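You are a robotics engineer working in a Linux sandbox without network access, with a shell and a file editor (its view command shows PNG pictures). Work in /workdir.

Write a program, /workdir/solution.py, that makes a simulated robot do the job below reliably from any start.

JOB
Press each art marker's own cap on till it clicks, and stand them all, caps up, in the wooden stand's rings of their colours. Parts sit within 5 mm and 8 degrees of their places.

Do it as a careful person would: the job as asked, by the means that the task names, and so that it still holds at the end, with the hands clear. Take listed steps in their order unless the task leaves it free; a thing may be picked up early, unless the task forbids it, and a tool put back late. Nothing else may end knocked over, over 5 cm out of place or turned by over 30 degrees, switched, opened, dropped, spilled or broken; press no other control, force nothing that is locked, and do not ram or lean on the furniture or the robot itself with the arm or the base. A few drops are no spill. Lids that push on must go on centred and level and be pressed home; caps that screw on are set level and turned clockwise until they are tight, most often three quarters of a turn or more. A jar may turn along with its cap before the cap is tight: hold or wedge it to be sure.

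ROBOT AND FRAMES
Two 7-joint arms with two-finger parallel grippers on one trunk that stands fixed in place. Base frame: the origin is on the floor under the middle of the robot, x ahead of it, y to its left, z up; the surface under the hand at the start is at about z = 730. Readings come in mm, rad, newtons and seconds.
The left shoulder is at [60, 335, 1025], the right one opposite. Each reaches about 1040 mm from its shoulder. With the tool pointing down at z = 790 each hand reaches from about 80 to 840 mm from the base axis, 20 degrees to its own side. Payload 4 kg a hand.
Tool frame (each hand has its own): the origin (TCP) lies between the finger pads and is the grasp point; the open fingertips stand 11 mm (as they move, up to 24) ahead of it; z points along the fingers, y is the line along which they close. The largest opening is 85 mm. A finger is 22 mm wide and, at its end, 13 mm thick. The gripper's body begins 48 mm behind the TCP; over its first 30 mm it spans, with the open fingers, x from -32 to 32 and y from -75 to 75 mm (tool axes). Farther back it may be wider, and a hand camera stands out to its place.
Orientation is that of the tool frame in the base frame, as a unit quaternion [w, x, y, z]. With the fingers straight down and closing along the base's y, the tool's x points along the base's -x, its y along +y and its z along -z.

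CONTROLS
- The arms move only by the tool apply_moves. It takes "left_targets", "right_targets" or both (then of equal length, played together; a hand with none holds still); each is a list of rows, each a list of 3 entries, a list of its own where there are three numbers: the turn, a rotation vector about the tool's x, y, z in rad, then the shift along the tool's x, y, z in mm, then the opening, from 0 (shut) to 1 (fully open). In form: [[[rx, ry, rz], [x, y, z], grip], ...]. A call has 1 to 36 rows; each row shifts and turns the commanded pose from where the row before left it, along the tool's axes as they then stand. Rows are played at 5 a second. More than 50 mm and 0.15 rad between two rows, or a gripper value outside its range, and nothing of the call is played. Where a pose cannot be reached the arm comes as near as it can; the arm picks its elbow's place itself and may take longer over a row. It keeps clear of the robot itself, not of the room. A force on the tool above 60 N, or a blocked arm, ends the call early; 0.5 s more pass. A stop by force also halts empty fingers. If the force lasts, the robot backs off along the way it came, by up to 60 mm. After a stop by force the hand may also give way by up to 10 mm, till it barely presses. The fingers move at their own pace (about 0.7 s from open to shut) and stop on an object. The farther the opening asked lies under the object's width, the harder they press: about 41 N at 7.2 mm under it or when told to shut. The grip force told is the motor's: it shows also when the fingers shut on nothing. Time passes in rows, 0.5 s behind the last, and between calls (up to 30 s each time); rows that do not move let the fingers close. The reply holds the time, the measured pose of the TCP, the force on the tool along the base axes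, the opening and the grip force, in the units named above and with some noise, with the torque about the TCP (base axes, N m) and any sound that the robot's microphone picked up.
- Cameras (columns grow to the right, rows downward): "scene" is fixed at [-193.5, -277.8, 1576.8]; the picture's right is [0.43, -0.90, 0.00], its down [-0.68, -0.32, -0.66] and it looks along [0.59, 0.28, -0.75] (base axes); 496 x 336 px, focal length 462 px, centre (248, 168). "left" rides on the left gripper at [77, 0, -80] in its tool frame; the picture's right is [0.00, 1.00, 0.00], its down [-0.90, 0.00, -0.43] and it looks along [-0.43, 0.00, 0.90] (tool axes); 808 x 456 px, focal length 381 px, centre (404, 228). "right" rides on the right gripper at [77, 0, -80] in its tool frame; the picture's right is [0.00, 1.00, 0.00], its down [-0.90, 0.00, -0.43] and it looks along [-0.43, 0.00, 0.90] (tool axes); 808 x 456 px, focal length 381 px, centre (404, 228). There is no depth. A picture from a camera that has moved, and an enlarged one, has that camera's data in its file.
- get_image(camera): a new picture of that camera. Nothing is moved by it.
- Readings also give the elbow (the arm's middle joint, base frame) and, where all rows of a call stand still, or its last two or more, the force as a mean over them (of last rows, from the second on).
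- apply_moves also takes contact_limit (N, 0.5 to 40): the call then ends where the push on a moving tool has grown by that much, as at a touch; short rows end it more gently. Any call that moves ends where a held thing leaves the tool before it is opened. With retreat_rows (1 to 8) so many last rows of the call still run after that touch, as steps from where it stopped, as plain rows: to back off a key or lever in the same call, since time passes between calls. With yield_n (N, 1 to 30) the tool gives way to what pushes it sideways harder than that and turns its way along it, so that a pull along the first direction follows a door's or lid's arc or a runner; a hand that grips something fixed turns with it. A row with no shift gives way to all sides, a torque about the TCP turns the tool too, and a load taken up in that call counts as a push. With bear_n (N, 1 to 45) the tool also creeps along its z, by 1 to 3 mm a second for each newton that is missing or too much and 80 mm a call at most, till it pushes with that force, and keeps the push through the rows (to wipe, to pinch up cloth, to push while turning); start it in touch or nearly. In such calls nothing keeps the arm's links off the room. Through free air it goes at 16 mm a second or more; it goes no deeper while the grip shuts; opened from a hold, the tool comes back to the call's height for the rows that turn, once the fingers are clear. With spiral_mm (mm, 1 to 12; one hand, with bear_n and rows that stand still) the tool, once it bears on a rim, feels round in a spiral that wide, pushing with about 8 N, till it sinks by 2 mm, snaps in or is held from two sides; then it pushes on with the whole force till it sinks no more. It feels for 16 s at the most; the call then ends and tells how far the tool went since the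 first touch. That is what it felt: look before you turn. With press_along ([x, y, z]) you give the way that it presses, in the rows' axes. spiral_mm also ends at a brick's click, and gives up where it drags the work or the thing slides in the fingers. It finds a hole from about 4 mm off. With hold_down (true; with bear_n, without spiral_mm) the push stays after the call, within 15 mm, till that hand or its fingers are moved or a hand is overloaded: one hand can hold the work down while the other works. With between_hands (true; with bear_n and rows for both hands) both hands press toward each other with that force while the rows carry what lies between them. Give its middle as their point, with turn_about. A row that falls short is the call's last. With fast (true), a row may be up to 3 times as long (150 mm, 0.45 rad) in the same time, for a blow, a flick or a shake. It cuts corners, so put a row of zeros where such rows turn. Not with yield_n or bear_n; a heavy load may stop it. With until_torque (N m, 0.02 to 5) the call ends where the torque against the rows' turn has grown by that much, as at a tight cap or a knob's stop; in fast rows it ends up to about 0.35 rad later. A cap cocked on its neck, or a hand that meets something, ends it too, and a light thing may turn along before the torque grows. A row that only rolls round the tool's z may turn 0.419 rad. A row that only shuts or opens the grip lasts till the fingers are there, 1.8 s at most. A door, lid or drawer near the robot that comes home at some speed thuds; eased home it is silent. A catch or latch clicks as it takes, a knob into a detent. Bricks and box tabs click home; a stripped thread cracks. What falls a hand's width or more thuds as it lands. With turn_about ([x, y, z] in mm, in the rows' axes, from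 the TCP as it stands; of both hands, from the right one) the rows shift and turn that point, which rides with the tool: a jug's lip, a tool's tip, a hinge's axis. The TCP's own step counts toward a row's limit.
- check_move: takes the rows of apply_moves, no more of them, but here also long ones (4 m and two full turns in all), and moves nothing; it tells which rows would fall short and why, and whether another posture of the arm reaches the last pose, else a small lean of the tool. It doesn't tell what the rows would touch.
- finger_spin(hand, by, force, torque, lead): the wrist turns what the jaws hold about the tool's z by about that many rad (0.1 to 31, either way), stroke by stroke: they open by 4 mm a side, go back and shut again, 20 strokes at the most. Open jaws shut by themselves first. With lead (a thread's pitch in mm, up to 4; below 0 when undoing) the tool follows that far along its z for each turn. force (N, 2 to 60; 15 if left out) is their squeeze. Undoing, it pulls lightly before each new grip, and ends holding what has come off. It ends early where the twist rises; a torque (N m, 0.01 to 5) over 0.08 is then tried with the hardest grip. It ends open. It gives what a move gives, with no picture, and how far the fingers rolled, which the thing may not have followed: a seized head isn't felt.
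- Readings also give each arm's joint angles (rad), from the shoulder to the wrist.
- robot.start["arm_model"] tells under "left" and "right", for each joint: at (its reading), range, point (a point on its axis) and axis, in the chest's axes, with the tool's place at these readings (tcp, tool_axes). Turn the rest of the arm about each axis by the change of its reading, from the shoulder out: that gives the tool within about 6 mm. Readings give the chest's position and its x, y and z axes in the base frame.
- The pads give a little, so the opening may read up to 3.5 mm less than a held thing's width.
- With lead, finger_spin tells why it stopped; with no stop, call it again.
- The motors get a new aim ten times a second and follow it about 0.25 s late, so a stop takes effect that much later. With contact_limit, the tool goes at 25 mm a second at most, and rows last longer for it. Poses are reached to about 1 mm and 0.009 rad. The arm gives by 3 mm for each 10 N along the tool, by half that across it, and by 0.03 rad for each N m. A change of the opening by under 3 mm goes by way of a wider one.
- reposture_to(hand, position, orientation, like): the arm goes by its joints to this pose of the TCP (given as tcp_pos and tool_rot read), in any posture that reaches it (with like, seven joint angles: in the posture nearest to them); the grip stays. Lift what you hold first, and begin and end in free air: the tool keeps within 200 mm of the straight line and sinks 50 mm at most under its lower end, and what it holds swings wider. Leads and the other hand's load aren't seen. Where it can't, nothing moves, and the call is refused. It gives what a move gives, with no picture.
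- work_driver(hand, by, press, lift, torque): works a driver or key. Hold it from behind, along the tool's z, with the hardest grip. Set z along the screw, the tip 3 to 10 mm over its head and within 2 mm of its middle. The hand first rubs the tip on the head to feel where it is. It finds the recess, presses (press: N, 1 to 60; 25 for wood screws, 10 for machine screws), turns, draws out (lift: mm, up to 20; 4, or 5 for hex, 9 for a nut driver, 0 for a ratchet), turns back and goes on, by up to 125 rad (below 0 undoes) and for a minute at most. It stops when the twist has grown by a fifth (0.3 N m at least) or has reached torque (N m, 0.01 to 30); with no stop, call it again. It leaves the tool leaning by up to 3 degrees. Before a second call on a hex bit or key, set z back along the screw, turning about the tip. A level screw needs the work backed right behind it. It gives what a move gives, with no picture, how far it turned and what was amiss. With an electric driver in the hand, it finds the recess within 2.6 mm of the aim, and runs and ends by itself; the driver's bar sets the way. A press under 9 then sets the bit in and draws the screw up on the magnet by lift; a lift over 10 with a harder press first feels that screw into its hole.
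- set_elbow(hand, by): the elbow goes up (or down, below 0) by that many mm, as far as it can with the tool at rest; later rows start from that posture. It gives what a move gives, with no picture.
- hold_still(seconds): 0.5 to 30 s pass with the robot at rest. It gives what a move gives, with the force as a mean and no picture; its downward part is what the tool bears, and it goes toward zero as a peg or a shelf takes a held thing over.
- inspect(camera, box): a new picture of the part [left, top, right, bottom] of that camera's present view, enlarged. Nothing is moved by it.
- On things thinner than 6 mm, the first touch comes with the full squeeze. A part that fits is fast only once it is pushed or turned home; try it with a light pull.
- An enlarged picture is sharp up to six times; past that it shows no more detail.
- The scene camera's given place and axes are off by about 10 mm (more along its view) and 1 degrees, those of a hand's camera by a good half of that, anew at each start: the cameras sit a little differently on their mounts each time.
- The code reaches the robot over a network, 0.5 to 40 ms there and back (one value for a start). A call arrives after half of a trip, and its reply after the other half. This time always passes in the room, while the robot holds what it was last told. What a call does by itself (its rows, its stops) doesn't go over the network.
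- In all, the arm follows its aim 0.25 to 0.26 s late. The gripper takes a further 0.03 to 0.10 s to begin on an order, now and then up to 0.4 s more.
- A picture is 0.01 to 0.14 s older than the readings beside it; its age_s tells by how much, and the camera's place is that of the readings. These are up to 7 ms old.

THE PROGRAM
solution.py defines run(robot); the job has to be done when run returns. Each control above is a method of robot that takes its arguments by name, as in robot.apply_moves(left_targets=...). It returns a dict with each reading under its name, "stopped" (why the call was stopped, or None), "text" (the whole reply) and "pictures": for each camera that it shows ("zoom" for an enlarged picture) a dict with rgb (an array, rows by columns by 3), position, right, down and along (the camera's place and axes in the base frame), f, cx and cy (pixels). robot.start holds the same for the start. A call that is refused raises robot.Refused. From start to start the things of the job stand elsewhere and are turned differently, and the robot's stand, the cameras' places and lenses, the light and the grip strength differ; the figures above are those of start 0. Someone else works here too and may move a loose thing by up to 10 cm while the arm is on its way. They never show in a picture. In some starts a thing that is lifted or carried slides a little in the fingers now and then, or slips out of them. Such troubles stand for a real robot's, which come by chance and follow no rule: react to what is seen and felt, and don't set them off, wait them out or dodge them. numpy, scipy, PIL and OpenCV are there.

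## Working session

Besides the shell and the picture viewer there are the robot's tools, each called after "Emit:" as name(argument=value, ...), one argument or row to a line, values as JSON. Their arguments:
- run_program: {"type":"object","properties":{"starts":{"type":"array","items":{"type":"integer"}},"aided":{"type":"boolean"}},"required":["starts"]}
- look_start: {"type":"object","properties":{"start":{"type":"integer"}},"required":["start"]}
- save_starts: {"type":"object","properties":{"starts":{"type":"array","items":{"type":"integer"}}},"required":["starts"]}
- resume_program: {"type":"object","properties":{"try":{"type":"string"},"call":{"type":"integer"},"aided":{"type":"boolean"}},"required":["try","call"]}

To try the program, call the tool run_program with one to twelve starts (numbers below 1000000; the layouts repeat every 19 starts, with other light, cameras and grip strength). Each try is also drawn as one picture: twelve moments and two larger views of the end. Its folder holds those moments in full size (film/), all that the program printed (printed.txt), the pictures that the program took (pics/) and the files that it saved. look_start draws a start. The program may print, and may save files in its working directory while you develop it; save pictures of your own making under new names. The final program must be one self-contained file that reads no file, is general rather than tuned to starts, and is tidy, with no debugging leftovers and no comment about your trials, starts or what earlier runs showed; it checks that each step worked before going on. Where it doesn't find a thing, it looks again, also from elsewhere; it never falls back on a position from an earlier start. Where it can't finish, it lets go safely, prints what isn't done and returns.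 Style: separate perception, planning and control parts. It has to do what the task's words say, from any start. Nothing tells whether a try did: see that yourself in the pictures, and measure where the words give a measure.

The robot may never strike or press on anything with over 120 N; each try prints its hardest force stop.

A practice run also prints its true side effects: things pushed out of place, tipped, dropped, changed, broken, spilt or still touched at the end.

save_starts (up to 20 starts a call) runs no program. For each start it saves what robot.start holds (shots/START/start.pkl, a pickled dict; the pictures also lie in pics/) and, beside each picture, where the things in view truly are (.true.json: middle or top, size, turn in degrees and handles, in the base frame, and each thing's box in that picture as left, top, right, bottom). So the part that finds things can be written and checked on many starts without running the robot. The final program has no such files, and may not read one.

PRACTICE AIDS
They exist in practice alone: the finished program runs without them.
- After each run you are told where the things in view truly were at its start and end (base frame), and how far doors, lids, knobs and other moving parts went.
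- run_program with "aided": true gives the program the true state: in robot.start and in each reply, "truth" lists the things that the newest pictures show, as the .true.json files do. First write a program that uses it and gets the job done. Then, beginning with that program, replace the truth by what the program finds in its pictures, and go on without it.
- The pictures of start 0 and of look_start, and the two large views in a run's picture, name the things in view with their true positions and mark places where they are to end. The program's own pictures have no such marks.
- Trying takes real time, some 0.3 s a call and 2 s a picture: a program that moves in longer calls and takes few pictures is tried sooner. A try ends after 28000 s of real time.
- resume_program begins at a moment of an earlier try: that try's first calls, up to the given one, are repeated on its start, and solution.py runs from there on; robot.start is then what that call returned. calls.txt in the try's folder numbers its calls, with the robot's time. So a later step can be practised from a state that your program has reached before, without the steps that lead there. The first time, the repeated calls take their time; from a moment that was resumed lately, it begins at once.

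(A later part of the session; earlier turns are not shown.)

```bash
cd /workdir/dev; sed -n 180,285p src/b_see.py
```

```text
        def residuals(values):
            *change, blur = values * spreads
            miss = blur + np.concatenate([
                ((shot.project(outline.points) - found) * normals).sum(axis=1)[valid]
                for (shot, outline), (found, normals, valid) in zip(model(np.array(change)), seen)])
            return np.append(np.sign(miss) * np.sqrt(np.log1p((4 * miss / reach) ** 2)), values)

        scaled = least_squares(residuals, scaled, max_nfev=12, ftol=1e-3).x
    return (scaled * spreads)[:-1]


# ---- The stand ----

CIRCLE = level(np.arange(20) * np.pi / 10)


def stand_outline(stand):
    return Outline.join([(ring + RING_RADIUS * CIRCLE, np.cross(EZ, CIRCLE), CIRCLE, k, PLAIN)
                         for k, ring in enumerate(stand.pose.apply(RING_PLACES))])


def ring_shares(shot, rings):
    """For sets of eight ring centres: how much of each ring shows its colour, and only there."""
    own = np.arange(len(COLOURS))[:, None]
    on_ring = shot.classes_at(rings[..., None, :] + (RING_RADIUS + RING_INNER) / 2 * CIRCLE[::2])
    around = shot.classes_at(rings[..., None, :] + (RING_RADIUS + 5) * CIRCLE[::2])
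    within = shot.classes_at(rings[..., None, :] + 3 * CIRCLE[::5])
    return ((on_ring == own).mean(axis=-1) - (around == own).mean(axis=-1)
            - (within == own).mean(axis=-1)).clip(0)


def refine_stand(shot, stand):
    def moved(change):
        return Stand(stand.x + change[0], stand.y + change[1], stand.heading + change[2])

    change = fit_outlines(lambda change: [(shot, stand_outline(moved(change)))],
                          (5, 5, 0.1), (7, 3))
    return moved(change)


def find_stand(shot):
    """The stand, by laying the pattern of its rings over patches of their colours, or None."""
    headings = rad(np.arange(0, 360, 2.0))
    patterns = np.einsum("hij,kj->hki", turns(EZ, headings), RING_PLACES)
    best_score, best = 0.0, None
    for k, colour in enumerate(COLOURS):
        for point in shot.patches(colour, TABLE + RING_PLACES[k, 2], 150, 1200)[:6]:
            middles = point - patterns[:, k]
            scores = ring_shares(shot, middles[:, None] + patterns).sum(axis=1)
            h = scores.argmax()
            if scores[h] > best_score:
                best_score, best = scores[h], Stand(*middles[h, :2], headings[h])
    if best is None:
        return None
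    stand = refine_stand(shot, best)
    shares = ring_shares(shot, stand.pose.apply(RING_PLACES))
    return stand if shares.sum() > 3.0 and np.sum(shares > 0.35) >= 4 else None


# ---- The cameras' mounts ----

def pad_outline(tool):
    """The rims of the two pads of the fully open fingers."""
    tip, inner, outer, half = 10.8, 42.4, 50.7, 9.7
    rims = (([half, inner + 1.5, tip], [half, outer - 1.5, tip], EZ),
            ([half - 2, inner, tip], [2 - half, inner, tip], EZ - EY),
            ([-half, inner, tip - 3], [-half, inner, tip - 25], -EX - EY),
            ([half, outer, tip - 1.5], [half, outer, tip - 7], EY))
    pieces = []
    for mirror in ([1, 1, 1], [1, -1, 1]):
        for first, last, outward in rims:
            points = tool.apply(np.linspace(first, last, 6) * mirror)
            pieces.append((points, unit(points[-1] - points[0]), tool.R @ (outward * mirror), DARK,
                           PLAIN))
    return Outline.join(pieces)


def rough_mount(shots):
    """The shift of a camera that best lays the pads' rims onto the fingers in its pictures."""
    steps = np.arange(-21.0, 21.1, 1.5)
    shifts = np.column_stack(combinations(steps, steps, steps))
    scores = np.zeros(len(shifts))
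    for shot in shots:
        rims = pad_outline(shot.tool)
        points = rims.points[::2] - (shifts @ shot.axes.T)[:, None]
        margin = 1.3 * unit(rims.outwards[::2])
        scores += ((shot.classes_at(points - margin) == DARK)
                   & (shot.classes_at(points + margin) < DARK)).sum(axis=1)
    return shifts[scores.argmax()]


def calibrate(camera, shots):
    """Sets a camera's mount from its view of its own fingers and of the stand's rings.

    Returns whether the pictures confirm the result.
    """
    camera.set_mount(np.zeros(6))
    start = np.append(np.zeros(3), rough_mount(shots))
    camera.set_mount(start)
    sights = [(shot, find_stand(shot)) for shot in shots]
    sights = [(shot, stand) for shot, stand in sights if stand]
    first = sights[0][1] if sights else None
    sights = [shot for shot, stand in sights
              if np.hypot(stand.x - first.x, stand.y - first.y) < 14
              and abs(wrap(stand.heading - first.heading)) < rad(4)]
```

```bash
cd /workdir/dev; cat src/c_plan.py src/d_control.py
```

```text
# ======================================================================================
# Planning
# ======================================================================================

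SHOULDERS = {hand: np.array([60.0, 335.0 * SIDE[hand], 1025.0]) for hand in HANDS}
UPPER_ARM, FOREARM, WRIST_TO_TCP = 420.8, 314.4, 309.5
SWIVEL = rad(30)
TRAVEL_HEIGHT, HANGING_HEIGHT = 990.0, 1065.0
HAND_FOR = {MARKER: "left", CAPPED: "left", CAP: "right"}
# Where the camera is at a grasp: its heading from that of the rod. Capping needs the first.
FACING, BACKWARD, LENGTHWISE = (0.0,), (np.pi,), (np.pi / 2, -np.pi / 2)
CAP_GRIP_DEPTH, CAP_OPENING = 20.0, 26.0


# ---- The arms ----

def arm_shape(hand, pose, swivel):
    """Elbow and wrist, from the shoulder, with the elbow swung out so far from its highest place."""
    wrist = pose.backed(WRIST_TO_TCP).p - SHOULDERS[hand]
    distance = np.linalg.norm(wrist, axis=-1, keepdims=True)
    line = wrist / distance
    along = np.clip((UPPER_ARM ** 2 - FOREARM ** 2) / distance / 2 + distance / 2, 0, UPPER_ARM)
    off_line = (np.cos(swivel) * unit(EZ - line * line[..., 2:])
                + np.sin(swivel) * SIDE[hand] * unit(np.cross(EZ, line)))
    return along * line + np.sqrt(UPPER_ARM ** 2 - along ** 2) * off_line, wrist


def wrist_state(hand, pose, swivel):
    """The wrist's distance from the shoulder, its bend and its roll."""
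    elbow, wrist = arm_shape(hand, pose, swivel)
    forearm = np.einsum("...ji,...j->...i", pose.R, unit(elbow - wrist))
    return (np.linalg.norm(wrist, axis=-1), np.arccos(-forearm[..., 2]),
            np.arctan2(SIDE[hand] * forearm[..., 1], -forearm[..., 0]))


def easy_posture(hand, pose):
    """Joint angles that give a pose with the elbow somewhat out, and that elbow's place."""
    elbow, wrist = arm_shape(hand, pose, SWIVEL)
    upper, fore = unit(elbow), unit(wrist - elbow)
    bend = np.arccos(np.clip(upper @ fore, -1, 1))
    at_shoulder = axes_from(unit(fore - np.cos(bend) * upper), upper)
    at_wrist = (at_shoulder @ turn(bend * EY)).T @ pose.R @ turn(np.pi * EZ)
    first, last = (Rotation.from_matrix(R).as_euler("ZYZ") for R in (at_shoulder, at_wrist))
    signs = np.array([-SIDE[hand], 1, SIDE[hand], 1, SIDE[hand], 1, SIDE[hand]])
    return signs * np.concatenate([first, [bend], last]), SHOULDERS[hand] + elbow


def ease(hand, pose):
    """How easily an arm takes a pose: 1 is far from all of its limits, below 0 is out of reach."""
    margins = [np.ones(pose.p.shape[:-1])]
    for swivel in SWIVEL + rad([-15, 0, 15]):
        distance, bend, roll = wrist_state(hand, pose, swivel)
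        margins += [(distance - 255) / 50, (725 - distance) / 50, (bend - 0.2) / 0.3,
                    (2.0 - bend) / 0.3, (2.95 - np.abs(roll)) / 0.4]
    return np.min(margins, axis=0)


def lean_and_spin(hand, pose, roll):
    """The tool's lean from the vertical, and its spin counted as the wrist winds to this roll."""
    z = pose.R[:, 2]
    lean = unit(np.cross(-EZ, z)) * np.arccos(np.clip(-z[2], -1, 1))
    spin = heading_of(-turn(lean).T @ pose.R[:, 0])
    about = heading_of(pose.p - SHOULDERS[hand]) + SIDE[hand] * (np.pi - roll)
    return np.append(lean, about + wrap(spin - about))


def plan_path(hand, start, roll, goals, step):
    """Poses, a row apart, on straight lines through the goals, that do not overwind the wrist."""
    path, attitude = [start], lean_and_spin(hand, start, roll)
    for goal in goals:
        start = path[-1]
        change = lean_and_spin(hand, goal, wrist_state(hand, goal, SWIVEL)[2]) - attitude
        if np.linalg.norm(turn_vector(goal.R @ start.R.T)) < 0.3:
            change[3] = wrap(change[3])
        count = int(max(np.linalg.norm(goal.p - start.p) / step, np.linalg.norm(change) / 0.12)) + 1
        for share in np.arange(1, count + 1) / count:
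            between = attitude + share * change
            path.append(Pose(start.p + share * (goal.p - start.p),
                             turn(between[:3]) @ turn(between[3] * EZ) @ DOWN))
        attitude = attitude + change
    return path


# ---- The gripper and what is in its way ----

def fingertip(opening):
    return np.interp(opening, (0, 26, 55, 85), (24.0, 23.7, 20.5, 11.0))


def clearance(poses, opening, obstacles):
    """For each pose, the least gap between the hand and obstacles given as rows x, y, z, radius."""
    near = np.linalg.norm(obstacles[:, :2] - poses.p[:, :2].mean(axis=0), axis=1) < 190
    obstacles = obstacles[near]
    x, y, z = np.moveaxis((obstacles[:, :3] - poses.p[:, None]) @ poses.R, -1, 0)
    half = opening / 2
    half_width = np.interp(-z, (-3, 27, 65), (half + 13, half + 31, max(half + 40, 68)))
    half_depth = np.interp(-z, (-3, 15), (11, 19))
    fingers = np.max([np.abs(y) - half_width, np.abs(x) - half_depth, z - fingertip(opening)], 0)
    body = np.maximum(np.hypot(x, y) - 42, z + 48)
    camera = np.max([np.abs(x - 78) - 32, np.abs(y) - 25, z + 68], axis=0)
    return (np.min([fingers, body, camera], axis=0) - obstacles[:, 3]).min(axis=1, initial=100.0)


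def stand_obstacles(stand, standing):
    """The rims of the stand's tiers and the markers that stand in it."""
    length, width = STAND_HALF
    points = []
    for top, (near, far) in zip(TIER_HEIGHTS, ((-width, 0), (0, width))):
        corners = np.array([[-length, near, top], [length, near, top], [length, far, top],
                            [-length, far, top], [-length, near, top]])
        points += [np.linspace(a, b, int(np.linalg.norm(b - a) / 6), endpoint=False)
                   for a, b in zip(corners, corners[1:])]
    return np.concatenate([spheres(stand.pose.apply(np.concatenate(points)), 0.0),
                           standing_obstacles(stand, standing)])


def standing_obstacles(stand, standing):
    points = [stand.seat(colour).at(np.arange(43.0, 140.0, 8.0)) for colour in standing]
    return spheres(np.reshape(points, (-1, 3)), CAP_RADIUS)


def spheres(points, radius):
    return np.column_stack([points, np.full(len(points), radius)])


# ---- Grasps ----

@dataclass
class Grasp:
    hand: str
    pose: Pose
    opening: float
    width: float
    gap: float
    feasible: bool


def plan_grasp(hand, rod, sides, obstacles):
    """The best grasp from above of a lying rod, with the fingertips down on the table."""
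    lengthwise = sides == LENGTHWISE
    width = LENGTH[CAP] if lengthwise else 2 * (CAP_RADIUS if rod.kind == CAP else BARREL_RADIUS)
    opening = width + 8.0
    stations = (21.0,) if rod.kind == CAP else (66.0, 56.0, 76.0)
    side, station, pitch, roll = combinations(sides, stations, rad(np.arange(-25, 26, 5)),
                                              rad(np.arange(-15, 16, 5)))
    R = (axes_from(level(heading_of(rod.axis) + side), -EZ) @ turns(EX, roll) @ turns(EY, pitch))
    lowest_corner = 11 * np.abs(R[:, 2, 0]) + (opening / 2 + 8) * np.abs(R[:, 2, 1])
    bite = (rod.middle[2] - TABLE - lowest_corner) / -R[:, 2, 2]
    poses = Pose(rod.at(station) + (bite - fingertip(opening))[:, None] * R[:, :, 2], R)
    gaps, eases = clearance(poses, opening, obstacles), ease(hand, poses)
    feasible = (gaps > 1.0) & (eases > 0) & (bite > 2.5)
    # Leaning the hand back toward the robot keeps it off whatever stands behind the work.
    lean = 0.08 if rod.kind == CAP else 0.25
    scores = (100 * feasible + 2 * np.minimum(gaps, 8) + 6 * eases + 2 * np.minimum(bite, 4.5)
              + 8 * np.minimum(R[:, 0, 2], lean) - 6 * np.abs(roll) - 2 * np.abs(pitch)
              - 0.1 * np.abs(station - stations[0]))
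    k = scores.argmax()
    return Grasp(hand, poses[k], opening, width, gaps[k], bool(feasible[k]))


def grasp_choices(rod):
    """The hands and sides from which a rod may be taken, the most useful first."""
    own = HAND_FOR[rod.kind]
    ways = (FACING, BACKWARD, LENGTHWISE) if rod.kind == CAP else (FACING, BACKWARD)
    return [(hand, sides) for hand in (own, OTHER[own]) for sides in ways]


def next_colour(colours, lying, stand, standing):
    """The colour whose marker, once it stands, is least in the way of the things still to be taken."""
    def room_left(colour):
        obstacles = stand_obstacles(stand, standing + [colour])
        near = [rod for rod in lying if rod.colour != colour
                and rod.distance_to(stand.ring(colour)) < 150]
        return min([7.0] + [plan_grasp(HAND_FOR[rod.kind], rod, FACING, obstacles).gap
                            for rod in near])

    return max(colours, key=room_left)


def pose_holding(held, goal, closing):
    """The tool pose or poses that put a held rod on a goal, with the fingers closing this way."""
    R = axes_from(goal.axis, closing) @ axes_from(held.axis, EY).T
    return Pose(goal.origin - R @ held.origin, R)


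def has_slid(last, seen):
    return np.linalg.norm(seen.middle - last.middle) > 6 or seen.axis @ last.axis < np.cos(rad(9))


def plan_lay_down(hand, held, home, taken, obstacles):
    """The pose that lays a held rod, easy to take again, on a free place near home, or None.

    It keeps to the robot's side of home, since tall things may stand behind the work.
    """
    slope = np.arcsin(held.axis[2])
    dx, dy, heading, pitch = combinations(np.arange(-160.0, 11.0, 10.0),
                                          np.arange(-160.0, 161.0, 10.0),
                                          rad(np.arange(-90, 91, 15)),
                                          np.unique(np.clip([0.0, slope / 2, slope], -0.3, 0.3)))
    half, axes = LENGTH[held.kind] / 2, level(heading)
    middles = np.column_stack([home[0] + dx, home[1] + dy,
                               np.full(len(dx), LYING_HEIGHT[held.kind])])
    probes = middles[:, None] + np.linspace(-half, half, 7)[:, None] * axes[:, None]
    free, off_stand = (KDTree(points[:, :2]).query(probes[..., :2])[0].min(axis=1)
                       for points in (taken, obstacles))
    facing = axes_from(axes, -EZ)
    levelled = axes_from(unit(held.axis * [1, 1, 0]) + np.outer(np.tan(pitch), EZ), EZ)
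    R, fall = facing @ levelled.transpose(0, 2, 1), half * np.abs(np.sin(slope - pitch))
    poses = Pose(middles + np.outer(fall, EZ) - R @ held.middle, R)
    eases = np.minimum(ease(hand, poses), ease(hand, poses.backed(250)))
    retake = ease(HAND_FOR[held.kind], Pose(middles + 16 * EZ, facing))
    scores = (np.minimum(free, 32) + 0.25 * np.minimum(off_stand, 80) + 15 * eases + 6 * retake
              - 0.06 * np.hypot(dx, dy) - 4 * np.abs(heading) - 0.3 * fall)
    for k in np.argsort(-scores):
        if min(free[k], off_stand[k]) > 16 and eases[k] > 0 \
                and clearance(poses[[k]], 50.0, obstacles)[0] > 15:
            return poses[k]
    return None


# ---- Looking ----

def plan_view(hand, target, distance, heading):
    """A pose that shows a target from this far, with the camera on about the heading's side."""
    spin, lean_x, lean_y = combinations(rad(np.arange(-60, 61, 20)), rad(np.arange(-30, 31, 10)),
                                        rad(np.arange(-30, 31, 10)))
    R = turn(np.outer(lean_x, EX) + np.outer(lean_y, EY)) @ axes_from(level(heading + spin), -EZ)
    places = target - R @ (CAMERA_PLACE + distance * unit([-0.3, 0.0, 0.95]))
    places[:, 2] = np.maximum(places[:, 2], TRAVEL_HEIGHT)
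    poses = Pose(places, R)
    return poses[(4 * np.minimum(ease(hand, poses), 0.7) - np.abs(spin)
                  - 2 * np.hypot(lean_x, lean_y)).argmax()]


def plan_sighting(over, held, stand, standing):
    """A pose near the one over a ring that shows the ring, and nothing coloured behind the tail."""
    coloured = np.concatenate([spheres(stand.pose.apply(RING_PLACES), RING_RADIUS),
                               standing_obstacles(stand, standing)])

    def fault(pose):
        x, _, z = pose.inverse().apply(stand.ring(held.colour)) - CAMERA_PLACE
        eye = pose.apply(CAMERA_PLACE)
        sight = unit(pose.apply(held.origin) - eye)
        gap = (np.linalg.norm(np.cross(coloured[:, :3] - eye, sight), axis=1) - coloured[:, 3]).min()
        return (max(x + 0.05 * z, 0.0) + 3 * max(18.0 - gap, 0.0)
                - 200 * min(ease("right", pose), 0.2) + 0.1 * np.linalg.norm(pose.p - over.p))

    steps = np.arange(-90.0, 91.0, 15.0)
    return min((over.shifted([dx, dy, 0.0]) for dx in steps for dy in steps), key=fault)


# ---- Capping, handing over and standing up ----

def meeting_point(stand):
    """Where the hands meet: in the air beside the stand, over the side where the caps lie."""
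    return np.array([np.clip(stand.x - 30, 350, 540), np.clip(stand.y - 190, -260, -160), 960.0])


def plan_capping(marker, cap, stand, gap):
    """Poses of both hands that hold marker and cap in line, this far apart, from two sides."""
    axis = unit([-0.66, -0.6, -0.45])
    level_closing = unit(np.cross(-EZ, axis))
    nib = meeting_point(stand) + 40 * axis
    return {"left": pose_holding(marker, marker.placed(nib - LENGTH[MARKER] * axis, axis),
                                 turn(rad(45) * axis) @ level_closing),
            "right": pose_holding(cap, cap.placed(nib + (gap + LENGTH[CAP]) * axis, -axis),
                                  turn(rad(-45) * axis) @ -level_closing)}


def plan_offer(capped, stand):
    """The left hand's pose that holds the cap's end up toward the right hand."""
    axis = unit([-0.2, -1.0, 1.2])
    origin = meeting_point(stand) - BARREL_LENGTH * axis + 30 * EZ
    return pose_holding(capped, capped.placed(origin, axis), -EX)


def hanging(colour, tilt):
    """A capped marker held by the end of its cap, with its tail tilted toward the camera."""
    axis = -np.array([np.sin(tilt), 0.0, np.cos(tilt)])
    cap_end = fingertip(0) * EZ + CAP_GRIP_DEPTH * axis
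    return Rod(colour, CAPPED, cap_end - LENGTH[CAPPED] * axis, axis)


def hangs_well(held):
    """Whether a hanging marker is held far enough down its cap, and straight enough, to stand it."""
    return held.end[2] < fingertip(0) - 9 and -0.2 < -held.axis[0] < 0.6


def crosswise(colour):
    """A capped marker held by the middle of its barrel, with its cap toward the camera."""
    return Rod(colour, CAPPED, np.array([-66.0, 0.0, 17.0]), EX)


def plan_takeover(wanted, capped):
    """The right hand's easiest closing direction that keeps its camera off that of the left hand."""
    closings = turns(capped.axis, rad(np.arange(-40, 41, 10))) @ np.cross(capped.axis, EX)
    eases = ease("right", pose_holding(wanted, capped, -closings))
    return -closings[(eases - 0.02 * np.abs(np.arange(-4, 5))).argmax()]


def plan_insertion(held, stand, standing):
    """A score, and the right hand's closing direction, for lowering a held marker into its ring."""
    seat, obstacles = stand.seat(held.colour), stand_obstacles(stand, standing)
    closings = level(rad(np.arange(0, 360, 5)))
    seated = pose_holding(held, seat, closings)
    entering = seated.shifted((HOLE_DEPTH + 15) * EZ)
    eases = np.minimum(ease("right", seated), ease("right", entering))
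    gaps = clearance(seated, CAP_OPENING, obstacles)
    eyes = entering.p + entering.R @ CAMERA_PLACE
    sight = stand.ring(held.colour) + np.multiply.outer(np.linspace(0.2, 0.8, 13),
                                                        eyes - stand.ring(held.colour))
    sight_gaps = np.min([np.full(len(eyes), 25.0)]
                        + [stand.seat(colour).distance_to(sight).min(axis=0)
                           for colour in standing], axis=0)
    scores = 10 * eases + np.minimum(gaps, 12) + 0.2 * sight_gaps - 50 * ((eases < 0) | (gaps < 2))
    return scores.max(), closings[scores.argmax()]


def choose_hanging(colour, stand, standing):
    """How the marker should hang in the right hand: as straight as reach and room allow."""
    return max((hanging(colour, tilt) for tilt in rad([5, 12, 19, 26])),
               key=lambda held: plan_insertion(held, stand, standing)[0] - 6 * abs(held.axis[0]))


def plan_over_ring(held, stand, closing):
    """The pose that has the tail over its ring and above all caps, leaning if reach needs it."""
    tail = np.append(stand.ring(held.colour)[:2], HANGING_HEIGHT - LENGTH[CAPPED] - 4)
    inward = unit((SHOULDERS["right"] - tail) * [1, 1, 0])
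    poses = [pose_holding(held, held.placed(tail, EZ + np.tan(lean) * inward), closing)
             for lean in rad(np.arange(0, 29, 4))]
    return max(poses, key=lambda pose: min(ease("right", pose), 0.3))
# ======================================================================================
# Control
# ======================================================================================

FAST, SLOW, CREEP = 45.0, 12.0, 3.0
ROWS_A_CALL = 36
SHORT = "out of reach"


class Mishap(Exception):
    """A step did not work."""


class Lost(Mishap):
    """A thing was not found anywhere."""


class Arms:
    """Moves the hands from where they are measured to be, and takes their pictures."""

    def __init__(self, robot):
        self.robot = robot
        self.reading = robot.start
        self.sounds = ""
        self.openings = {hand: FULL_OPENING for hand in HANDS}
        self.cameras = {}

    def pose(self, hand):
        w, x, y, z = self.reading[hand + "_tool_rot"]
        return Pose(np.array(self.reading[hand + "_tcp_pos"], float),
                    Rotation.from_quat([x, y, z, w]).as_matrix())

    def width(self, hand):
        return self.reading[hand + "_width"]

    def look(self, hand):
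        picture = self.robot.get_image(camera=hand)["pictures"][hand]
        if hand not in self.cameras:
            self.cameras[hand] = Camera(picture)
        return Shot(picture, self.cameras[hand], self.pose(hand).p)

    def wait(self, seconds):
        self.reading = self.robot.hold_still(seconds=seconds)

    def _row(self, hand, start, end):
        return [turn_vector(start.R.T @ end.R).tolist(), (start.R.T @ (end.p - start.p)).tolist(),
                self.openings[hand] / FULL_OPENING]

    def _still(self, hand):
        return [[0.0] * 3, [0.0] * 3, self.openings[hand] / FULL_OPENING]

    def _rows(self, hand, goals, step):
        roll = self.reading[hand + "_joint angles"][6]
        path = plan_path(hand, self.pose(hand), roll, goals, step)
        return [self._row(hand, start, end) for start, end in zip(path, path[1:])]

    def _ask(self, control, **arguments):
        """Calls a control that moves. Returns why it fell short, or None."""
        try:
            self.reading = control(**arguments)
        except self.robot.Refused as refusal:
            return str(refusal)
        self.sounds += str(self.reading.get("heard") or "")
        return self.reading["stopped"] or (SHORT if SHORT in self.reading["text"] else None)

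    def _play(self, rows, **options):
        """Plays rows for one hand or both. Returns why they ended early, or None."""
        count = max(len(own) for own in rows.values())
        rows = {hand: own + [self._still(hand)] * (count - len(own)) for hand, own in rows.items()}
        for first in range(0, count, ROWS_A_CALL):
            targets = {hand + "_targets": own[first:first + ROWS_A_CALL]
                       for hand, own in rows.items()}
            trouble = self._ask(self.robot.apply_moves, **targets, **options)
            if trouble:
                return trouble
        return None

    def move(self, paths, step=FAST, slack=10.0):
        """Takes one hand or both through lists of poses in free air, and lets them come to rest."""
        trouble = self._play({hand: self._rows(hand, goals, step) + [self._still(hand)]
                              for hand, goals in paths.items()})
        off = max(np.linalg.norm(self.pose(hand).p - goals[-1].p) for hand, goals in paths.items())
        if trouble and (trouble != SHORT or off > slack):
            raise Mishap(f"a move ended early: {trouble}")

    def relax(self, hand):
        """Brings an arm back to an easy posture where its elbow has strayed. The tool stays."""
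        pose = self.pose(hand)
        angles, elbow = easy_posture(hand, pose)
        strayed = (np.linalg.norm(elbow - self.reading[hand + "_elbow"]) > 70
                   or np.abs(angles - self.reading[hand + "_joint angles"]).max() > 1.2)
        if strayed and np.abs(angles).max() < 3.0:
            self._ask(self.robot.reposture_to, hand=hand, position=pose.p.tolist(),
                      orientation=list(self.reading[hand + "_tool_rot"]), like=angles.tolist())

    def lift_elbow(self, hand):
        """Lifts an elbow that has sunk toward the table. The tool stays."""
        sag = easy_posture(hand, self.pose(hand))[1][2] - self.reading[hand + "_elbow"][2]
        if sag > 150:
            self._ask(self.robot.set_elbow, hand=hand, by=float(sag) - 50)

    def settle(self, hand, goal, step=FAST, point=np.zeros(3)):
        """Moves a hand to a pose, till a point that rides with the tool is just where it should be."""
        for _ in range(4):
            self.move({hand: [goal]}, step)
            off = np.linalg.norm(self.pose(hand).apply(point) - goal.apply(point))
            if off < 0.9:
                return
        if off > 3:
            raise Mishap(f"the {hand} hand stayed {off:.0f} mm off its aim")

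    def feel(self, hand, shift, force, step=CREEP):
        """Shifts a hand till it meets this force. Returns whether it did."""
        rows = self._rows(hand, [self.pose(hand).shifted(shift)], step)
        trouble = self._play({hand: rows}, contact_limit=force)
        if trouble and "force" not in trouble:
            raise Mishap(f"a move ended early: {trouble}")
        return bool(trouble)

    def set_opening(self, hand, opening):
        """Opens or shuts the fingers. Returns the width that they then have."""
        self.openings[hand] = float(opening)
        self._play({hand: [self._still(hand)] * 2})
        return self.width(hand)
```

```bash
cd /workdir/dev; cat src/e_task.py; cat build.py tr.sh ev.py devtail.py
```

```text
# ======================================================================================
# The job
# ======================================================================================

ROUNDS, ATTEMPTS = 3, 6
HOVER = 130.0
EMPTY = 8.0
# Where to try a marker's tail, from the middle of its ring, till it goes in.
TAIL_OFFSETS = np.concatenate([np.zeros((1, 3)), 3.2 * level(rad([0, 180, 60, 240, 120, 300]))])


class Job:
    def __init__(self, robot):
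        self.arms = Arms(robot)
        self.stand = None
        self.lying, self.first_seen, self.last_seen = {}, {}, {}
        self.held, self.taken_at = {hand: None for hand in HANDS}, {}
        self.capped, self.standing = set(), []

    # ---- Getting about ----

    def go(self, goals):
        """Takes one hand or both up above all that stands on the table, across, and down to a pose."""
        paths = {}
        for hand, goal in goals.items():
            held, pose = self.held[hand], self.arms.pose(hand)
            hangs = held and held.hangs
            paths[hand] = [pose.raised_to(HANGING_HEIGHT) if hangs else pose.backed_to(TRAVEL_HEIGHT),
                           goal.backed_to(TRAVEL_HEIGHT)]
        self.arms.move(paths, slack=40.0)
        for hand, goal in goals.items():
            if goal.R[2, 2] < -0.85 and not self.held[hand]:
                self.arms.relax(hand)
        self.arms.move({hand: [goal] for hand, goal in goals.items()})

    def make_way(self, hand, y):
        """Takes a hand aside, if need be, so that the other one can work at this y."""
        pose = self.arms.pose(hand)
        if SIDE[hand] * (pose.p[1] - y) < 290:
            place = np.array([np.clip(pose.p[0], 380, 560), y + 310 * SIDE[hand], 1030.0])
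            self.go({hand: Pose(place, axes_from(EX, -EZ))})

    def travel(self, hand, goal):
        self.make_way(OTHER[hand], goal.p[1])
        self.go({hand: goal})

    def view(self, hand, target, distance=380.0, heading=0.0):
        self.travel(hand, plan_view(hand, target, distance, heading))
        return self.arms.look(hand)

    def obstacles(self):
        return stand_obstacles(self.stand, self.standing)

    # ---- Looking ----

    def survey(self):
        """Finds the stand, learns how the cameras sit, and notes where the things lie."""
        self.arms.move({hand: [self.arms.pose(hand).raised_to(1080),
                               Pose(np.array([330.0, 170 * SIDE[hand], 1080.0]), DOWN)]
                        for hand in HANDS})
        overview = {hand: self.arms.look(hand) for hand in HANDS}
        self.stand = find_stand(overview["left"]) or find_stand(overview["right"])
        places = [np.array([x, y, TABLE]) for x in (450, 700) for y in (0, 300, -300)]
        while self.stand is None and places:
            place = places.pop(0)
            self.stand = find_stand(self.view("left" if place[1] >= 0 else "right", place))
        if self.stand is None:
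            raise Mishap("the stand was not found")
        for hand in HANDS:
            self.learn_camera(hand, overview[hand])
        for hand in HANDS:
            for colour in COLOURS:
                self.note(overview[hand], colour, MARKER if hand == "left" else CAP, CLEAR)

    def learn_camera(self, hand, overview):
        shots = [overview]
        for heading in rad([-90, 0, -45, -135]) * SIDE[hand]:
            shots.append(self.view(hand, self.stand.pose.p + 50 * EZ, 330.0, heading))
            if len(shots) >= 3 and calibrate(self.arms.cameras[hand], shots):
                break
        self.stand = find_stand(shots[-1]) or self.stand

    def note(self, shot, colour, kind, least_score):
        """Looks for a lying thing in a picture and keeps its place. Returns it, or None."""
        rod = find_lying(shot, colour, kind, self.stand, least_score)
        known = self.lying.get((colour, kind))
        if rod and kind == CAP:
            same = known and abs(known.axis @ rod.axis) > 0.7
            likely = known.axis if same else rod.middle - SHOULDERS["right"]
            rod = rod if rod.axis @ likely > 0 else rod.reversed()
        if rod:
            self.lying[colour, kind] = rod
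            self.first_seen.setdefault((colour, kind), rod.middle)
        return rod

    def search(self, colour, kind):
        """Looks from one place after another for a thing that is not where it was thought to be."""
        known = self.lying.pop((colour, kind), None)
        last = known.middle if known else self.last_seen.get((colour, kind))
        side = SIDE[HAND_FOR[kind]]
        places = [] if last is None else [np.append(last[:2], TABLE)]
        places += [np.array([np.clip(self.stand.x + dx, 280, 760), self.stand.y + side * dy, TABLE])
                   for dy in (230, 0, -230, 460, -460) for dx in (-90, 110)]
        for heading, least_score in ((0.0, CLEAR), (rad(-90), FAIR)):
            for place in places:
                hand = "left" if place[1] > self.stand.y else "right"
                shot = self.view(hand, place, heading=heading * SIDE[hand])
                if self.note(shot, colour, kind, least_score):
                    return
        if kind == CAPPED:
            self.capped.discard(colour)
        raise Lost(f"the {kind} was not found")

    def check_grip(self, hand):
        if self.arms.width(hand) < EMPTY:
            raise Mishap(f"the {self.held[hand].kind} has left the {hand} hand")

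    def check_hold(self, hand):
        """Measures how the thing sits in a hand's fingers, if that shows. Returns the picture.

        A marker or cap that has slid is laid down, to be taken up afresh.
        """
        self.check_grip(hand)
        shot, last = self.arms.look(hand), self.held[hand]
        held = self.held[hand] = find_held(shot, last) or last
        self.last_seen[held.colour, held.kind] = shot.tool.p
        if has_slid(last, held):
            if held.kind != CAPPED:
                self.lay_down(hand)
            raise Mishap(f"the {held.kind} had slid in the {hand} hand")
        return shot

    def in_hand(self, hand):
        return self.held[hand].carried(self.arms.pose(hand))

    # ---- Taking up and laying down ----

    def choose_grasp(self, rod, obstacles):
        """The most useful grasp that is feasible, else the one with the most room."""
        grasps = []
        for hand, sides in grasp_choices(rod):
            grasps.append(plan_grasp(hand, rod, sides, obstacles))
            if grasps[-1].feasible:
                return grasps[-1]
        grasp = max(grasps, key=lambda g: g.gap + 20 * min(ease(g.hand, g.pose), 0))
        if grasp.gap < -5:
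            del self.lying[rod.colour, rod.kind]
            raise Mishap(f"there is no room to take the {rod.kind}")
        return grasp

    def approach(self, colour, kind):
        """Brings a hand over a thing, looking again till it is seen close by. Returns the grasp."""
        grasp, clutter = None, np.zeros((0, 4))
        for _ in range(5):
            if (colour, kind) not in self.lying:
                self.search(colour, kind)
            last, rod = grasp, self.lying[colour, kind]
            grasp = self.choose_grasp(rod, np.concatenate([self.obstacles(), clutter]))
            hand = grasp.hand
            if self.held[hand]:
                self.lay_down(hand)
            self.arms.openings[hand] = grasp.opening
            hover = grasp.pose.backed(HOVER)
            if last and last.hand == hand and np.linalg.norm(last.pose.p - grasp.pose.p) < 15 \
                    and np.linalg.norm(turn_vector(last.pose.R @ grasp.pose.R.T)) < rad(25):
                return grasp
            self.travel(hand, hover)
            shot = self.arms.look(hand)
            self.check_stand(shot)
            rod = self.note(shot, colour, kind, FAINT)
            if rod is None:
                self.search(colour, kind)
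                grasp = None
            clutter = spheres(find_clutter(shot, self.lying[colour, kind]), 1.0)
        raise Mishap(f"the {kind} was not seen from close by")

    def grip(self, grasp, rod):
        """Comes down on a rod, sees that it is still there, and shuts the fingers on it."""
        hand, pose = grasp.hand, grasp.pose
        self.arms.move({hand: [pose.backed(90), pose.backed(24)]}, 30.0)
        self.arms.settle(hand, pose.backed(24), point=fingertip(grasp.opening) * EZ)
        if not shows_lying(self.arms.look(hand), rod):
            raise Mishap(f"the {rod.kind} was no longer in its place")
        self.arms.feel(hand, 27 * pose.R[:, 2], 4.0)
        if self.arms.pose(hand).p[2] > pose.p[2] + 4:
            raise Mishap(f"the fingers met something above the {rod.kind}")
        if abs(self.arms.set_opening(hand, 0) - grasp.width) > 3.5:
            self.arms.set_opening(hand, grasp.opening)
            raise Mishap(f"the fingers did not close on the {rod.kind}")

    def pick_up(self, colour, kind):
        """Takes a thing from the table with whichever hand can. Returns that hand."""
        grasp = self.approach(colour, kind)
        hand, pose = grasp.hand, grasp.pose
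        try:
            self.grip(grasp, self.lying[colour, kind])
            self.held[hand] = self.lying.pop((colour, kind)).carried(self.arms.pose(hand).inverse())
            self.taken_at[hand], self.last_seen[colour, kind] = pose, pose.p
        finally:
            self.arms.move({hand: [pose.backed(HOVER)]}, 30.0)
        return hand

    def fetch(self, colour, kind):
        """Gets a thing into its hand with its front end toward the camera, or a step nearer to that."""
        hand = self.pick_up(colour, kind)
        if hand == HAND_FOR[kind] and self.held[hand].axis[0] > 0.7:
            shot = self.check_hold(hand)
            if kind != CAP or shows_mouth(shot, self.in_hand(hand)):
                return
            self.held[hand] = self.held[hand].reversed()
        self.lay_down(hand)

    def lay_down(self, hand):
        """Lays what a hand holds on a free part of the table, about where it lay at first."""
        if self.held[hand].hangs:
            self.hand_back()
            hand = "left"
        held = self.held[hand]
        x, y, _ = self.first_seen[held.colour, CAP if held.kind == CAP else MARKER]
        home = np.array([x, SIDE[hand] * max(SIDE[hand] * y, -100.0), TABLE])
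        shots = [self.view(hand, home + [0.0, SIDE[hand] * dy, 0.0]) for dy in (-60, 100)]
        pose = plan_lay_down(hand, held, home, find_taken(shots, home), self.obstacles())
        if pose is None:
            raise Mishap(f"there is no place to lay the {held.kind} down")
        self.set_down(hand, pose)

    def put_back(self, hand):
        """Sets down what a hand holds where that hand last took a thing."""
        pose = self.taken_at[hand]
        rod = self.held[hand].carried(pose)
        self.set_down(hand, pose.shifted(max(TABLE - min(rod.origin[2], rod.end[2]), 0.0) * EZ))

    def set_down(self, hand, pose):
        """Lowers what a hand holds from above a pose till it touches, lets it go, and leaves it."""
        self.travel(hand, pose.shifted(50 * EZ))
        self.check_grip(hand)
        if not self.arms.feel(hand, -70 * EZ, 3.0):
            raise Mishap("the table was not felt")
        rod = self.in_hand(hand)
        self.arms.set_opening(hand, self.arms.width(hand) + 9)
        self.held[hand], self.lying[rod.colour, rod.kind] = None, rod.laid()
        self.arms.move({hand: [self.arms.pose(hand).backed(HOVER)]}, 30.0)

    # ---- Capping ----

    def try_cap(self, force):
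        """Lines the cap up and pushes it on. Returns whether it clicked; if not, takes it off."""
        self.check_hold("left")
        shot = self.check_hold("right")
        marker, cap = self.in_hand("left"), self.held["right"]
        marker = find_offered(shot, marker, self.arms.pose("left").R[:, 1]) or marker
        self.held["left"] = marker.carried(self.arms.pose("left").inverse())
        in_line = cap.placed(marker.at(LENGTH[MARKER] + 5 + LENGTH[CAP]), -marker.axis)
        start = pose_holding(cap, in_line, self.arms.pose("right").R[:, 1])
        self.arms.settle("right", start, SLOW, cap.end)
        self.arms.sounds = ""
        self.arms.feel("right", -(40 + 1.5 * force) * marker.axis, force)
        if "snap" in self.arms.sounds:
            return True
        self.arms.move({"right": [start, start.shifted(15 * marker.axis)]}, SLOW)
        return False

    def press_cap(self):
        """Brings cap and marker together and presses the cap on till it clicks."""
        poses = plan_capping(self.held["left"], self.held["right"], self.stand, 25.0)
        self.make_way("right", poses["left"].p[1] + 60)
        self.go({hand: poses[hand].backed(70) for hand in HANDS})
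        self.arms.lift_elbow("right")
        self.arms.move({hand: [poses[hand]] for hand in HANDS})
        if not (self.try_cap(10.0) or self.try_cap(14.0)):
            self.empty_hands()
            raise Mishap("the cap did not click")
        self.held["left"].kind, self.held["right"] = CAPPED, None
        self.capped.add(self.held["left"].colour)
        self.arms.set_opening("right", 40)
        self.arms.move({"right": [self.arms.pose("right").backed(90)]}, 25.0)

    # ---- From hand to hand ----

    def pass_on(self, giver, approach, width):
        """The other hand comes in by this shift and grips the marker, and the giver lets go."""
        taker = OTHER[giver]
        outside, opening = self.arms.pose(taker), self.arms.openings[taker]
        if self.arms.feel(taker, approach, 4.0, 5.0) \
                or abs(self.arms.set_opening(taker, 0) - width) > 3.5:
            self.arms.set_opening(taker, opening)
            self.arms.move({taker: [outside, outside.shifted(-approach)]})
            raise Mishap(f"the {taker} hand did not get hold of the marker")
        self.held[taker] = self.in_hand(giver).carried(self.arms.pose(taker).inverse())
        self.held[giver] = None
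        self.arms.set_opening(giver, 40)
        self.arms.move({giver: [self.arms.pose(giver).backed(90)]}, 25.0)

    def hand_over(self):
        """The right hand takes the capped marker from the left one, by the end of its cap."""
        wanted = choose_hanging(self.held["left"].colour, self.stand, self.standing)
        offer = plan_offer(self.held["left"], self.stand)
        capped = self.held["left"].carried(offer)
        closing = plan_takeover(wanted, capped)
        self.arms.openings["right"] = 36.0
        self.make_way("right", offer.p[1] + 150)
        self.arms.move({"left": [self.arms.pose("left").raised_to(TRAVEL_HEIGHT), offer],
                        "right": [pose_holding(wanted, capped.shifted(110 * capped.axis), closing)]})
        self.check_hold("left")
        capped = self.in_hand("left")
        outside = pose_holding(wanted, capped.shifted(32 * capped.axis), closing)
        self.arms.settle("right", outside, point=wanted.end)
        self.pass_on("left", -32 * capped.axis, 2 * CAP_RADIUS)

    def hand_back(self):
        """The left hand takes the hanging marker back by its barrel."""
        held = self.held["right"]
        taking = plan_offer(crosswise(held.colour), self.stand)
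        capped = crosswise(held.colour).carried(taking)
        giving = pose_holding(held, capped, plan_takeover(held, capped))
        self.travel("right", giving.shifted(50 * EZ))
        self.arms.openings["left"] = 70.0
        self.arms.move({"right": [giving]})
        self.go({"left": taking.backed(60)})
        self.check_grip("right")
        self.pass_on("right", 60 * taking.R[:, 2], 2 * BARREL_RADIUS)

    # ---- Standing up ----

    def check_stand(self, shot):
        """Takes the stand's place from a picture, if it shows it. Returns how far off it was."""
        seen = find_stand(shot)
        if seen is None:
            return 0.0
        last, self.stand = self.stand, seen
        return max(np.linalg.norm(seen.ring(colour) - last.ring(colour)) for colour in COLOURS)

    def tail_above_ring(self, height, closing):
        held = self.held["right"]
        goal = self.stand.seat(held.colour).shifted((HOLE_DEPTH + height) * EZ)
        return pose_holding(held, goal, closing)

    def bring_over_ring(self):
        """Measures marker and stand, and hangs it over its ring. Returns the closing direction."""
        held = self.held["right"]
        _, closing = plan_insertion(held, self.stand, self.standing)
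        over = plan_over_ring(held, self.stand, closing)
        self.make_way("left", over.p[1])
        self.travel("right", plan_sighting(over, held, self.stand, self.standing))
        self.check_stand(self.check_hold("right"))
        held = self.held["right"]
        if not hangs_well(held):
            self.hand_back()
            raise Mishap("the marker hung badly in the fingers")
        _, closing = plan_insertion(held, self.stand, self.standing)
        self.arms.move({"right": [plan_over_ring(held, self.stand, closing),
                                  self.tail_above_ring(25, closing)]}, 30.0)
        self.check_grip("right")
        return closing

    def lower_into_ring(self, closing):
        """Lowers the marker by feel to the bottom of its hole, lifting it off the rim if need be."""
        held = self.held["right"]
        for offset in TAIL_OFFSETS:
            start = self.tail_above_ring(12, closing).shifted(offset)
            self.arms.settle("right", start, SLOW, held.origin)
            self.arms.feel("right", -(HOLE_DEPTH + 26) * EZ, 4.0)
            self.check_grip("right")
            depth = self.stand.ring(held.colour)[2] - self.in_hand("right").origin[2]
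            if -12 < depth - HOLE_DEPTH < 7:
                return
            self.arms.move({"right": [start]}, SLOW)
        self.check_stand(self.view("left", self.stand.pose.p + 50 * EZ, 330.0, rad(-90)))
        raise Mishap("the marker did not go into its ring")

    def stand_up(self):
        """Stands the marker in the right hand in its ring, lets it go, and sees that it stands."""
        colour = self.held["right"].colour
        closing = self.bring_over_ring()
        shot = self.arms.look("right")
        if self.check_stand(shot) > 8 or shows_shifted(shot, self.held["right"]):
            closing = self.bring_over_ring()
        self.lower_into_ring(closing)
        self.arms.set_opening("right", CAP_OPENING)
        self.held["right"] = None
        self.standing.append(colour)
        self.arms.move({"right": [self.arms.pose("right").shifted(70 * EZ)]}, 20.0)
        if not shows_standing(self.arms.look("right"), self.stand.seat(colour)):
            self.inspect([colour])

    def inspect(self, colours):
        """Looks from several sides whether these markers stand, and keeps the result."""
        doubtful = list(colours)
        for hand, heading in (("right", 90), ("left", -90), ("right", 30), ("left", -30)):
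            if not doubtful:
                break
            shot = self.view(hand, self.stand.pose.p + 90 * EZ, 300.0, rad(heading))
            self.check_stand(shot)
            doubtful = [colour for colour in doubtful
                        if not shows_standing(shot, self.stand.seat(colour))]
        self.standing = [colour for colour in COLOURS
                         if colour in [*self.standing, *colours] and colour not in doubtful]

    # ---- The whole ----

    def attempt(self, step, *arguments):
        """Does a step and notes what has left the fingers. Returns what went wrong, or None."""
        trouble = None
        try:
            step(*arguments)
        except Mishap as mishap:
            trouble = mishap
            print(f"A step did not work: {mishap}.")
        for hand, held in self.held.items():
            if held and self.arms.width(hand) < EMPTY:
                print(f"The {held.colour} {held.kind} slipped out of the {hand} hand.")
                self.held[hand] = None
                self.arms.wait(2.0)
        return trouble

    def next_step(self, colour):
        left, right = (self.held[hand] and self.held[hand].kind for hand in HANDS)
        if right == CAPPED:
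            self.stand_up()
        elif left == CAPPED:
            self.hand_over()
        elif colour in self.capped:
            self.fetch(colour, CAPPED)
        elif left == MARKER and right == CAP:
            self.press_cap()
        else:
            self.fetch(colour, CAP if left == MARKER else MARKER)

    def empty_hands(self):
        for put_down in 3 * [self.lay_down] + 2 * [self.put_back]:
            for hand in HANDS:
                if self.held[hand]:
                    self.attempt(put_down, hand)
        if any(self.held.values()):
            raise Mishap("a hand could not be emptied")

    def finish(self, colour):
        """Works on one colour till its marker stands or too much has gone wrong."""
        mishaps = 0
        for _ in range(4 * ATTEMPTS):
            if colour in self.standing or mishaps >= ATTEMPTS:
                break
            trouble = self.attempt(self.next_step, colour)
            mishaps += ATTEMPTS if isinstance(trouble, Lost) else bool(trouble)
        self.empty_hands()

    def run(self):
        self.survey()
        for _ in range(ROUNDS):
            todo = [colour for colour in COLOURS if colour not in self.standing]
            if not todo:
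                break
            while todo:
                colour = next_colour(todo, list(self.lying.values()), self.stand, self.standing)
                todo.remove(colour)
                self.finish(colour)
            self.attempt(self.inspect, COLOURS)
        for hand in HANDS:
            self.make_way(hand, self.stand.y)


def run(robot):
    job = Job(robot)
    try:
        job.run()
    except Mishap as mishap:
        print(f"Stopped: {mishap}")
    missing = [colour for colour in COLOURS if colour not in job.standing]
    print("Not done: " + ", ".join(missing) if missing else "All markers are capped and stand.")
import sys,glob
src='\n\n'.join(open(f).read().rstrip('\n')+'\n' for f in sorted(glob.glob('/workdir/dev/src/*.py')))
if len(sys.argv)>1 and sys.argv[1]=='final': open('/workdir/solution.py','w').write(src)
else:
    lim=sys.argv[1] if len(sys.argv)>1 else '8'; tl=sys.argv[2] if len(sys.argv)>2 else '3000'
    open('/workdir/solution.py','w').write(src+f'\nLIMIT={lim}; TLIMIT={tl}\n'+open('/workdir/dev/devtail.py').read())
#!/bin/bash
# tr.sh run from to : trace lines of calls in a range
awk -v a=$2 -v b=$3 '{n=substr($1,2)+0} n>=a && n<=b' /workdir/runs/$1/trace.txt | grep -v '!! apply_moves \["stopped in row [0-9]* ([a-z]* hand): the force on the tool changed' | cut -c1-${4:-210}
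"""Loads the shots of a recorded run."""
import pickle,json,glob,numpy as np,cv2
from PIL import Image
import lib
from lib import *
from data import mont
class Ev:
    def __init__(s,run,e,log):
        s.__dict__.update(e); s.run=run; s.rep=log[e['call']-1][2]
        s.truth={t['name']:t for t in s.rep.get('truth',[])}
    @property
    def shot(s):
        if not hasattr(s,'_s'):
            f=s.file
            pic=json.load(open(f+'.json')); pic['rgb']=np.array(Image.open(f+'.png').convert('RGB'))
            cam=Camera.__new__(Camera); cam.cast,cam.turn,cam.shift=s.cast,s.turn,s.shift
            s._s=Shot(pic,cam,s.tcp)
        return s._s
    def rod(s,h): return s.held[h] and Rod(*s.held[h])
    def pose(s,h): return Pose(*s.poses[h])
def load(run):
    run=sorted(glob.glob(f'/workdir/runs/{run}*'),key=len)[0]
    st,log,ev=pickle.load(open(run+'/log.pkl','rb'))
    E=[Ev(run,e,log) for e in ev]
    files=sorted((f[:-4] for f in glob.glob(run+'/pics/*.png') if not f.split('/')[-1].startswith('000')),key=lambda f:int(f.split('/')[-1].split('_')[0]))
    for e,f in zip(E,files): e.file=f
    return E[:len(files)],log
PAL=np.array([[255,0,0],[255,140,0],[255,255,0],[0,200,0],[0,200,200],[0,0,255],[140,0,255],[255,130,200],[150,110,70],[220,220,220],[0,0,0]],np.uint8)
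def draw(shot,rods=(),pts=None,classes=False,text=''):
    im=(PAL[shot.classes] if classes else shot.rgb.astype(np.uint8)).copy()
    for r in rods:
        if r is None: continue
        for p in shot.project(rod_outline(r,shot.eye).points): cv2.circle(im,tuple(int(v) for v in np.clip(np.rint(p),-1e4,1e4)),1,(0,255,0) if r.colour!='green' else (255,0,255),-1)
    if pts is not None and len(pts):
        for p in shot.project(pts): cv2.circle(im,tuple(int(v) for v in np.clip(np.rint(p),-1e4,1e4)),1,(255,0,255),-1)
    cv2.putText(im,text,(4,22),0,0.7,(255,255,255),2)
    return im

# ---- development recorder (not part of the final program) ----
import pickle, functools, traceback, time
np.set_printoptions(precision=1, suppress=True, linewidth=220)
_T=open('trace.txt','w'); _LOG=[]; _EV=[]; _JOB=[]
def _say(*a): print(f'[{len(_LOG)}]',*a,file=_T,flush=True)
class _Rec:
    def __init__(s,r): s.r=r; s.start=r.start; s.Refused=r.Refused
    def __getattr__(s,name):
        def f(**kw):
            try: rep=getattr(s.r,name)(**kw)
            except s.r.Refused as e:
                _LOG.append((name,kw,{'refused':str(e)})); _say('REFUSED',name,e); raise
            _LOG.append((name,kw,{k:v for k,v in rep.items() if k!='pictures'}))
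            if rep.get('t',0)>TLIMIT: raise TimeoutError('time limit of the trial')
            odd=[l[:230] for l in rep['text'].split('\n') if name!='get_image' and not l.startswith(('t:','left_','right_','chest','left joints','right joints'))]
            if odd: _say('   !!',name,odd)
            return rep
        return f
def _swivel(h,r):
    pose=Pose(np.array(r[h+'_tcp_pos']),Rotation.from_quat(r[h+'_tool_rot'][1:]+r[h+'_tool_rot'][:1]).as_matrix())
    u=unit(pose.backed(309.5).p-SHOULDERS[h]); e=np.array(r[h+'_elbow'])-SHOULDERS[h]
    return np.degrees(np.arctan2(e@unit(np.cross(EZ,u))*SIDE[h],e@unit(EZ-u*u[2])))
def _wrap(cls,name):
    f=getattr(cls,name)
    @functools.wraps(f)
    def g(s,*a,**k):
        _say('>',name,*[x for x in a if isinstance(x,str)],'t=%.0f'%s.arms.reading['t'],'sw %.0f %.0f'%tuple(_swivel(h,s.arms.reading) for h in HANDS))
        try: return f(s,*a,**k)
        except Mishap as e:
            _say('MISHAP',name,e); raise
    setattr(cls,name,g)
for _n in ('survey','search','fetch','lay_down','put_back','press_cap','hand_over','hand_back','stand_up','inspect','finish'): _wrap(Job,_n)
_look=Arms.look
def _look2(s,hand):
    shot=_look(s,hand); j=_JOB[0]
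    import copy,sys
    _EV.append(dict(call=len(_LOG),hand=hand,tcp=shot.tool.p,cast=shot.camera.cast,turn=shot.camera.turn,shift=shot.camera.shift,
        held={h:(r and (r.colour,r.kind,r.origin,r.axis)) for h,r in j.held.items()},poses={h:(s.pose(h).p,s.pose(h).R) for h in HANDS},
        stand=j.stand and (j.stand.x,j.stand.y,j.stand.heading),standing=list(j.standing),
        where=[f.name for f in traceback.extract_stack()[:-1] if hasattr(Job,f.name)],
        lying={k:(r.origin,r.axis) for k,r in j.lying.items()}))
    return shot
Arms.look=_look2
_held=find_held
def find_held(shot,guess):
    r=_held(shot,guess)
    if r is None: _say('   held',guess.kind,'NOT SEEN')
    else: _say('   held',guess.kind,'mid',r.middle,'d',r.middle-guess.middle,'daxis',np.degrees(np.cross(guess.axis,r.axis)),'score %.2f'%rod_score(shot,r.carried(shot.tool),hidden_stretch(r)))
    return r
_off=find_offered
def find_offered(shot,guess,closing):
    r=_off(shot,guess,closing)
    _say('   offered',*(('NOT SEEN',) if r is None else ('dnib',(r.end-guess.end)@axes_from(guess.axis,closing),'score %.2f'%rod_score(shot,r,(-9,88)))))
    return r
_lying=shows_lying
def shows_lying(shot,rod):
    r=_lying(shot,rod); _EV[-1]['target']=(rod.colour,rod.kind,rod.origin,rod.axis)
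    if not r: _say('   lying',rod.colour,rod.kind,'NOT SEEN')
    return r
_std=shows_standing
def shows_standing(shot,seat):
    r=_std(shot,seat)
    if not r: _say('   standing',seat.colour,'NOT SEEN')
    return r
_feel=Arms.feel
def _feel2(s,hand,shift,force,step=CREEP):
    p=s.pose(hand).p; r=_feel(s,hand,shift,force,step)
    _say('   feel',hand,r,'went %.1f of %.1f'%((s.pose(hand).p-p)@unit(shift),np.linalg.norm(shift)),'z %.1f'%s.pose(hand).p[2],'F',np.array(s.reading[hand+'_force']),'tip',_JOB[0].held[hand] and _JOB[0].in_hand(hand).origin)
    return r
Arms.feel=_feel2
_init=Job.__init__
def _init2(s,r): _init(s,r); _JOB.append(s)
Job.__init__=_init2
_fin=Job.finish
def _fin2(s,c):
    if len(s.standing)>=LIMIT or s.arms.reading['t']>TLIMIT: return
    _fin(s,c)
Job.finish=_fin2
_run=run
def run(robot):
    try: _run(_Rec(robot))
    except Exception: traceback.print_exc(file=_T); print('CRASH',traceback.format_exc()[-600:])
    finally:
        _T.flush(); pickle.dump(({k:v for k,v in robot.start.items() if k!='pictures'},_LOG,_EV),open('log.pkl','wb'))
```

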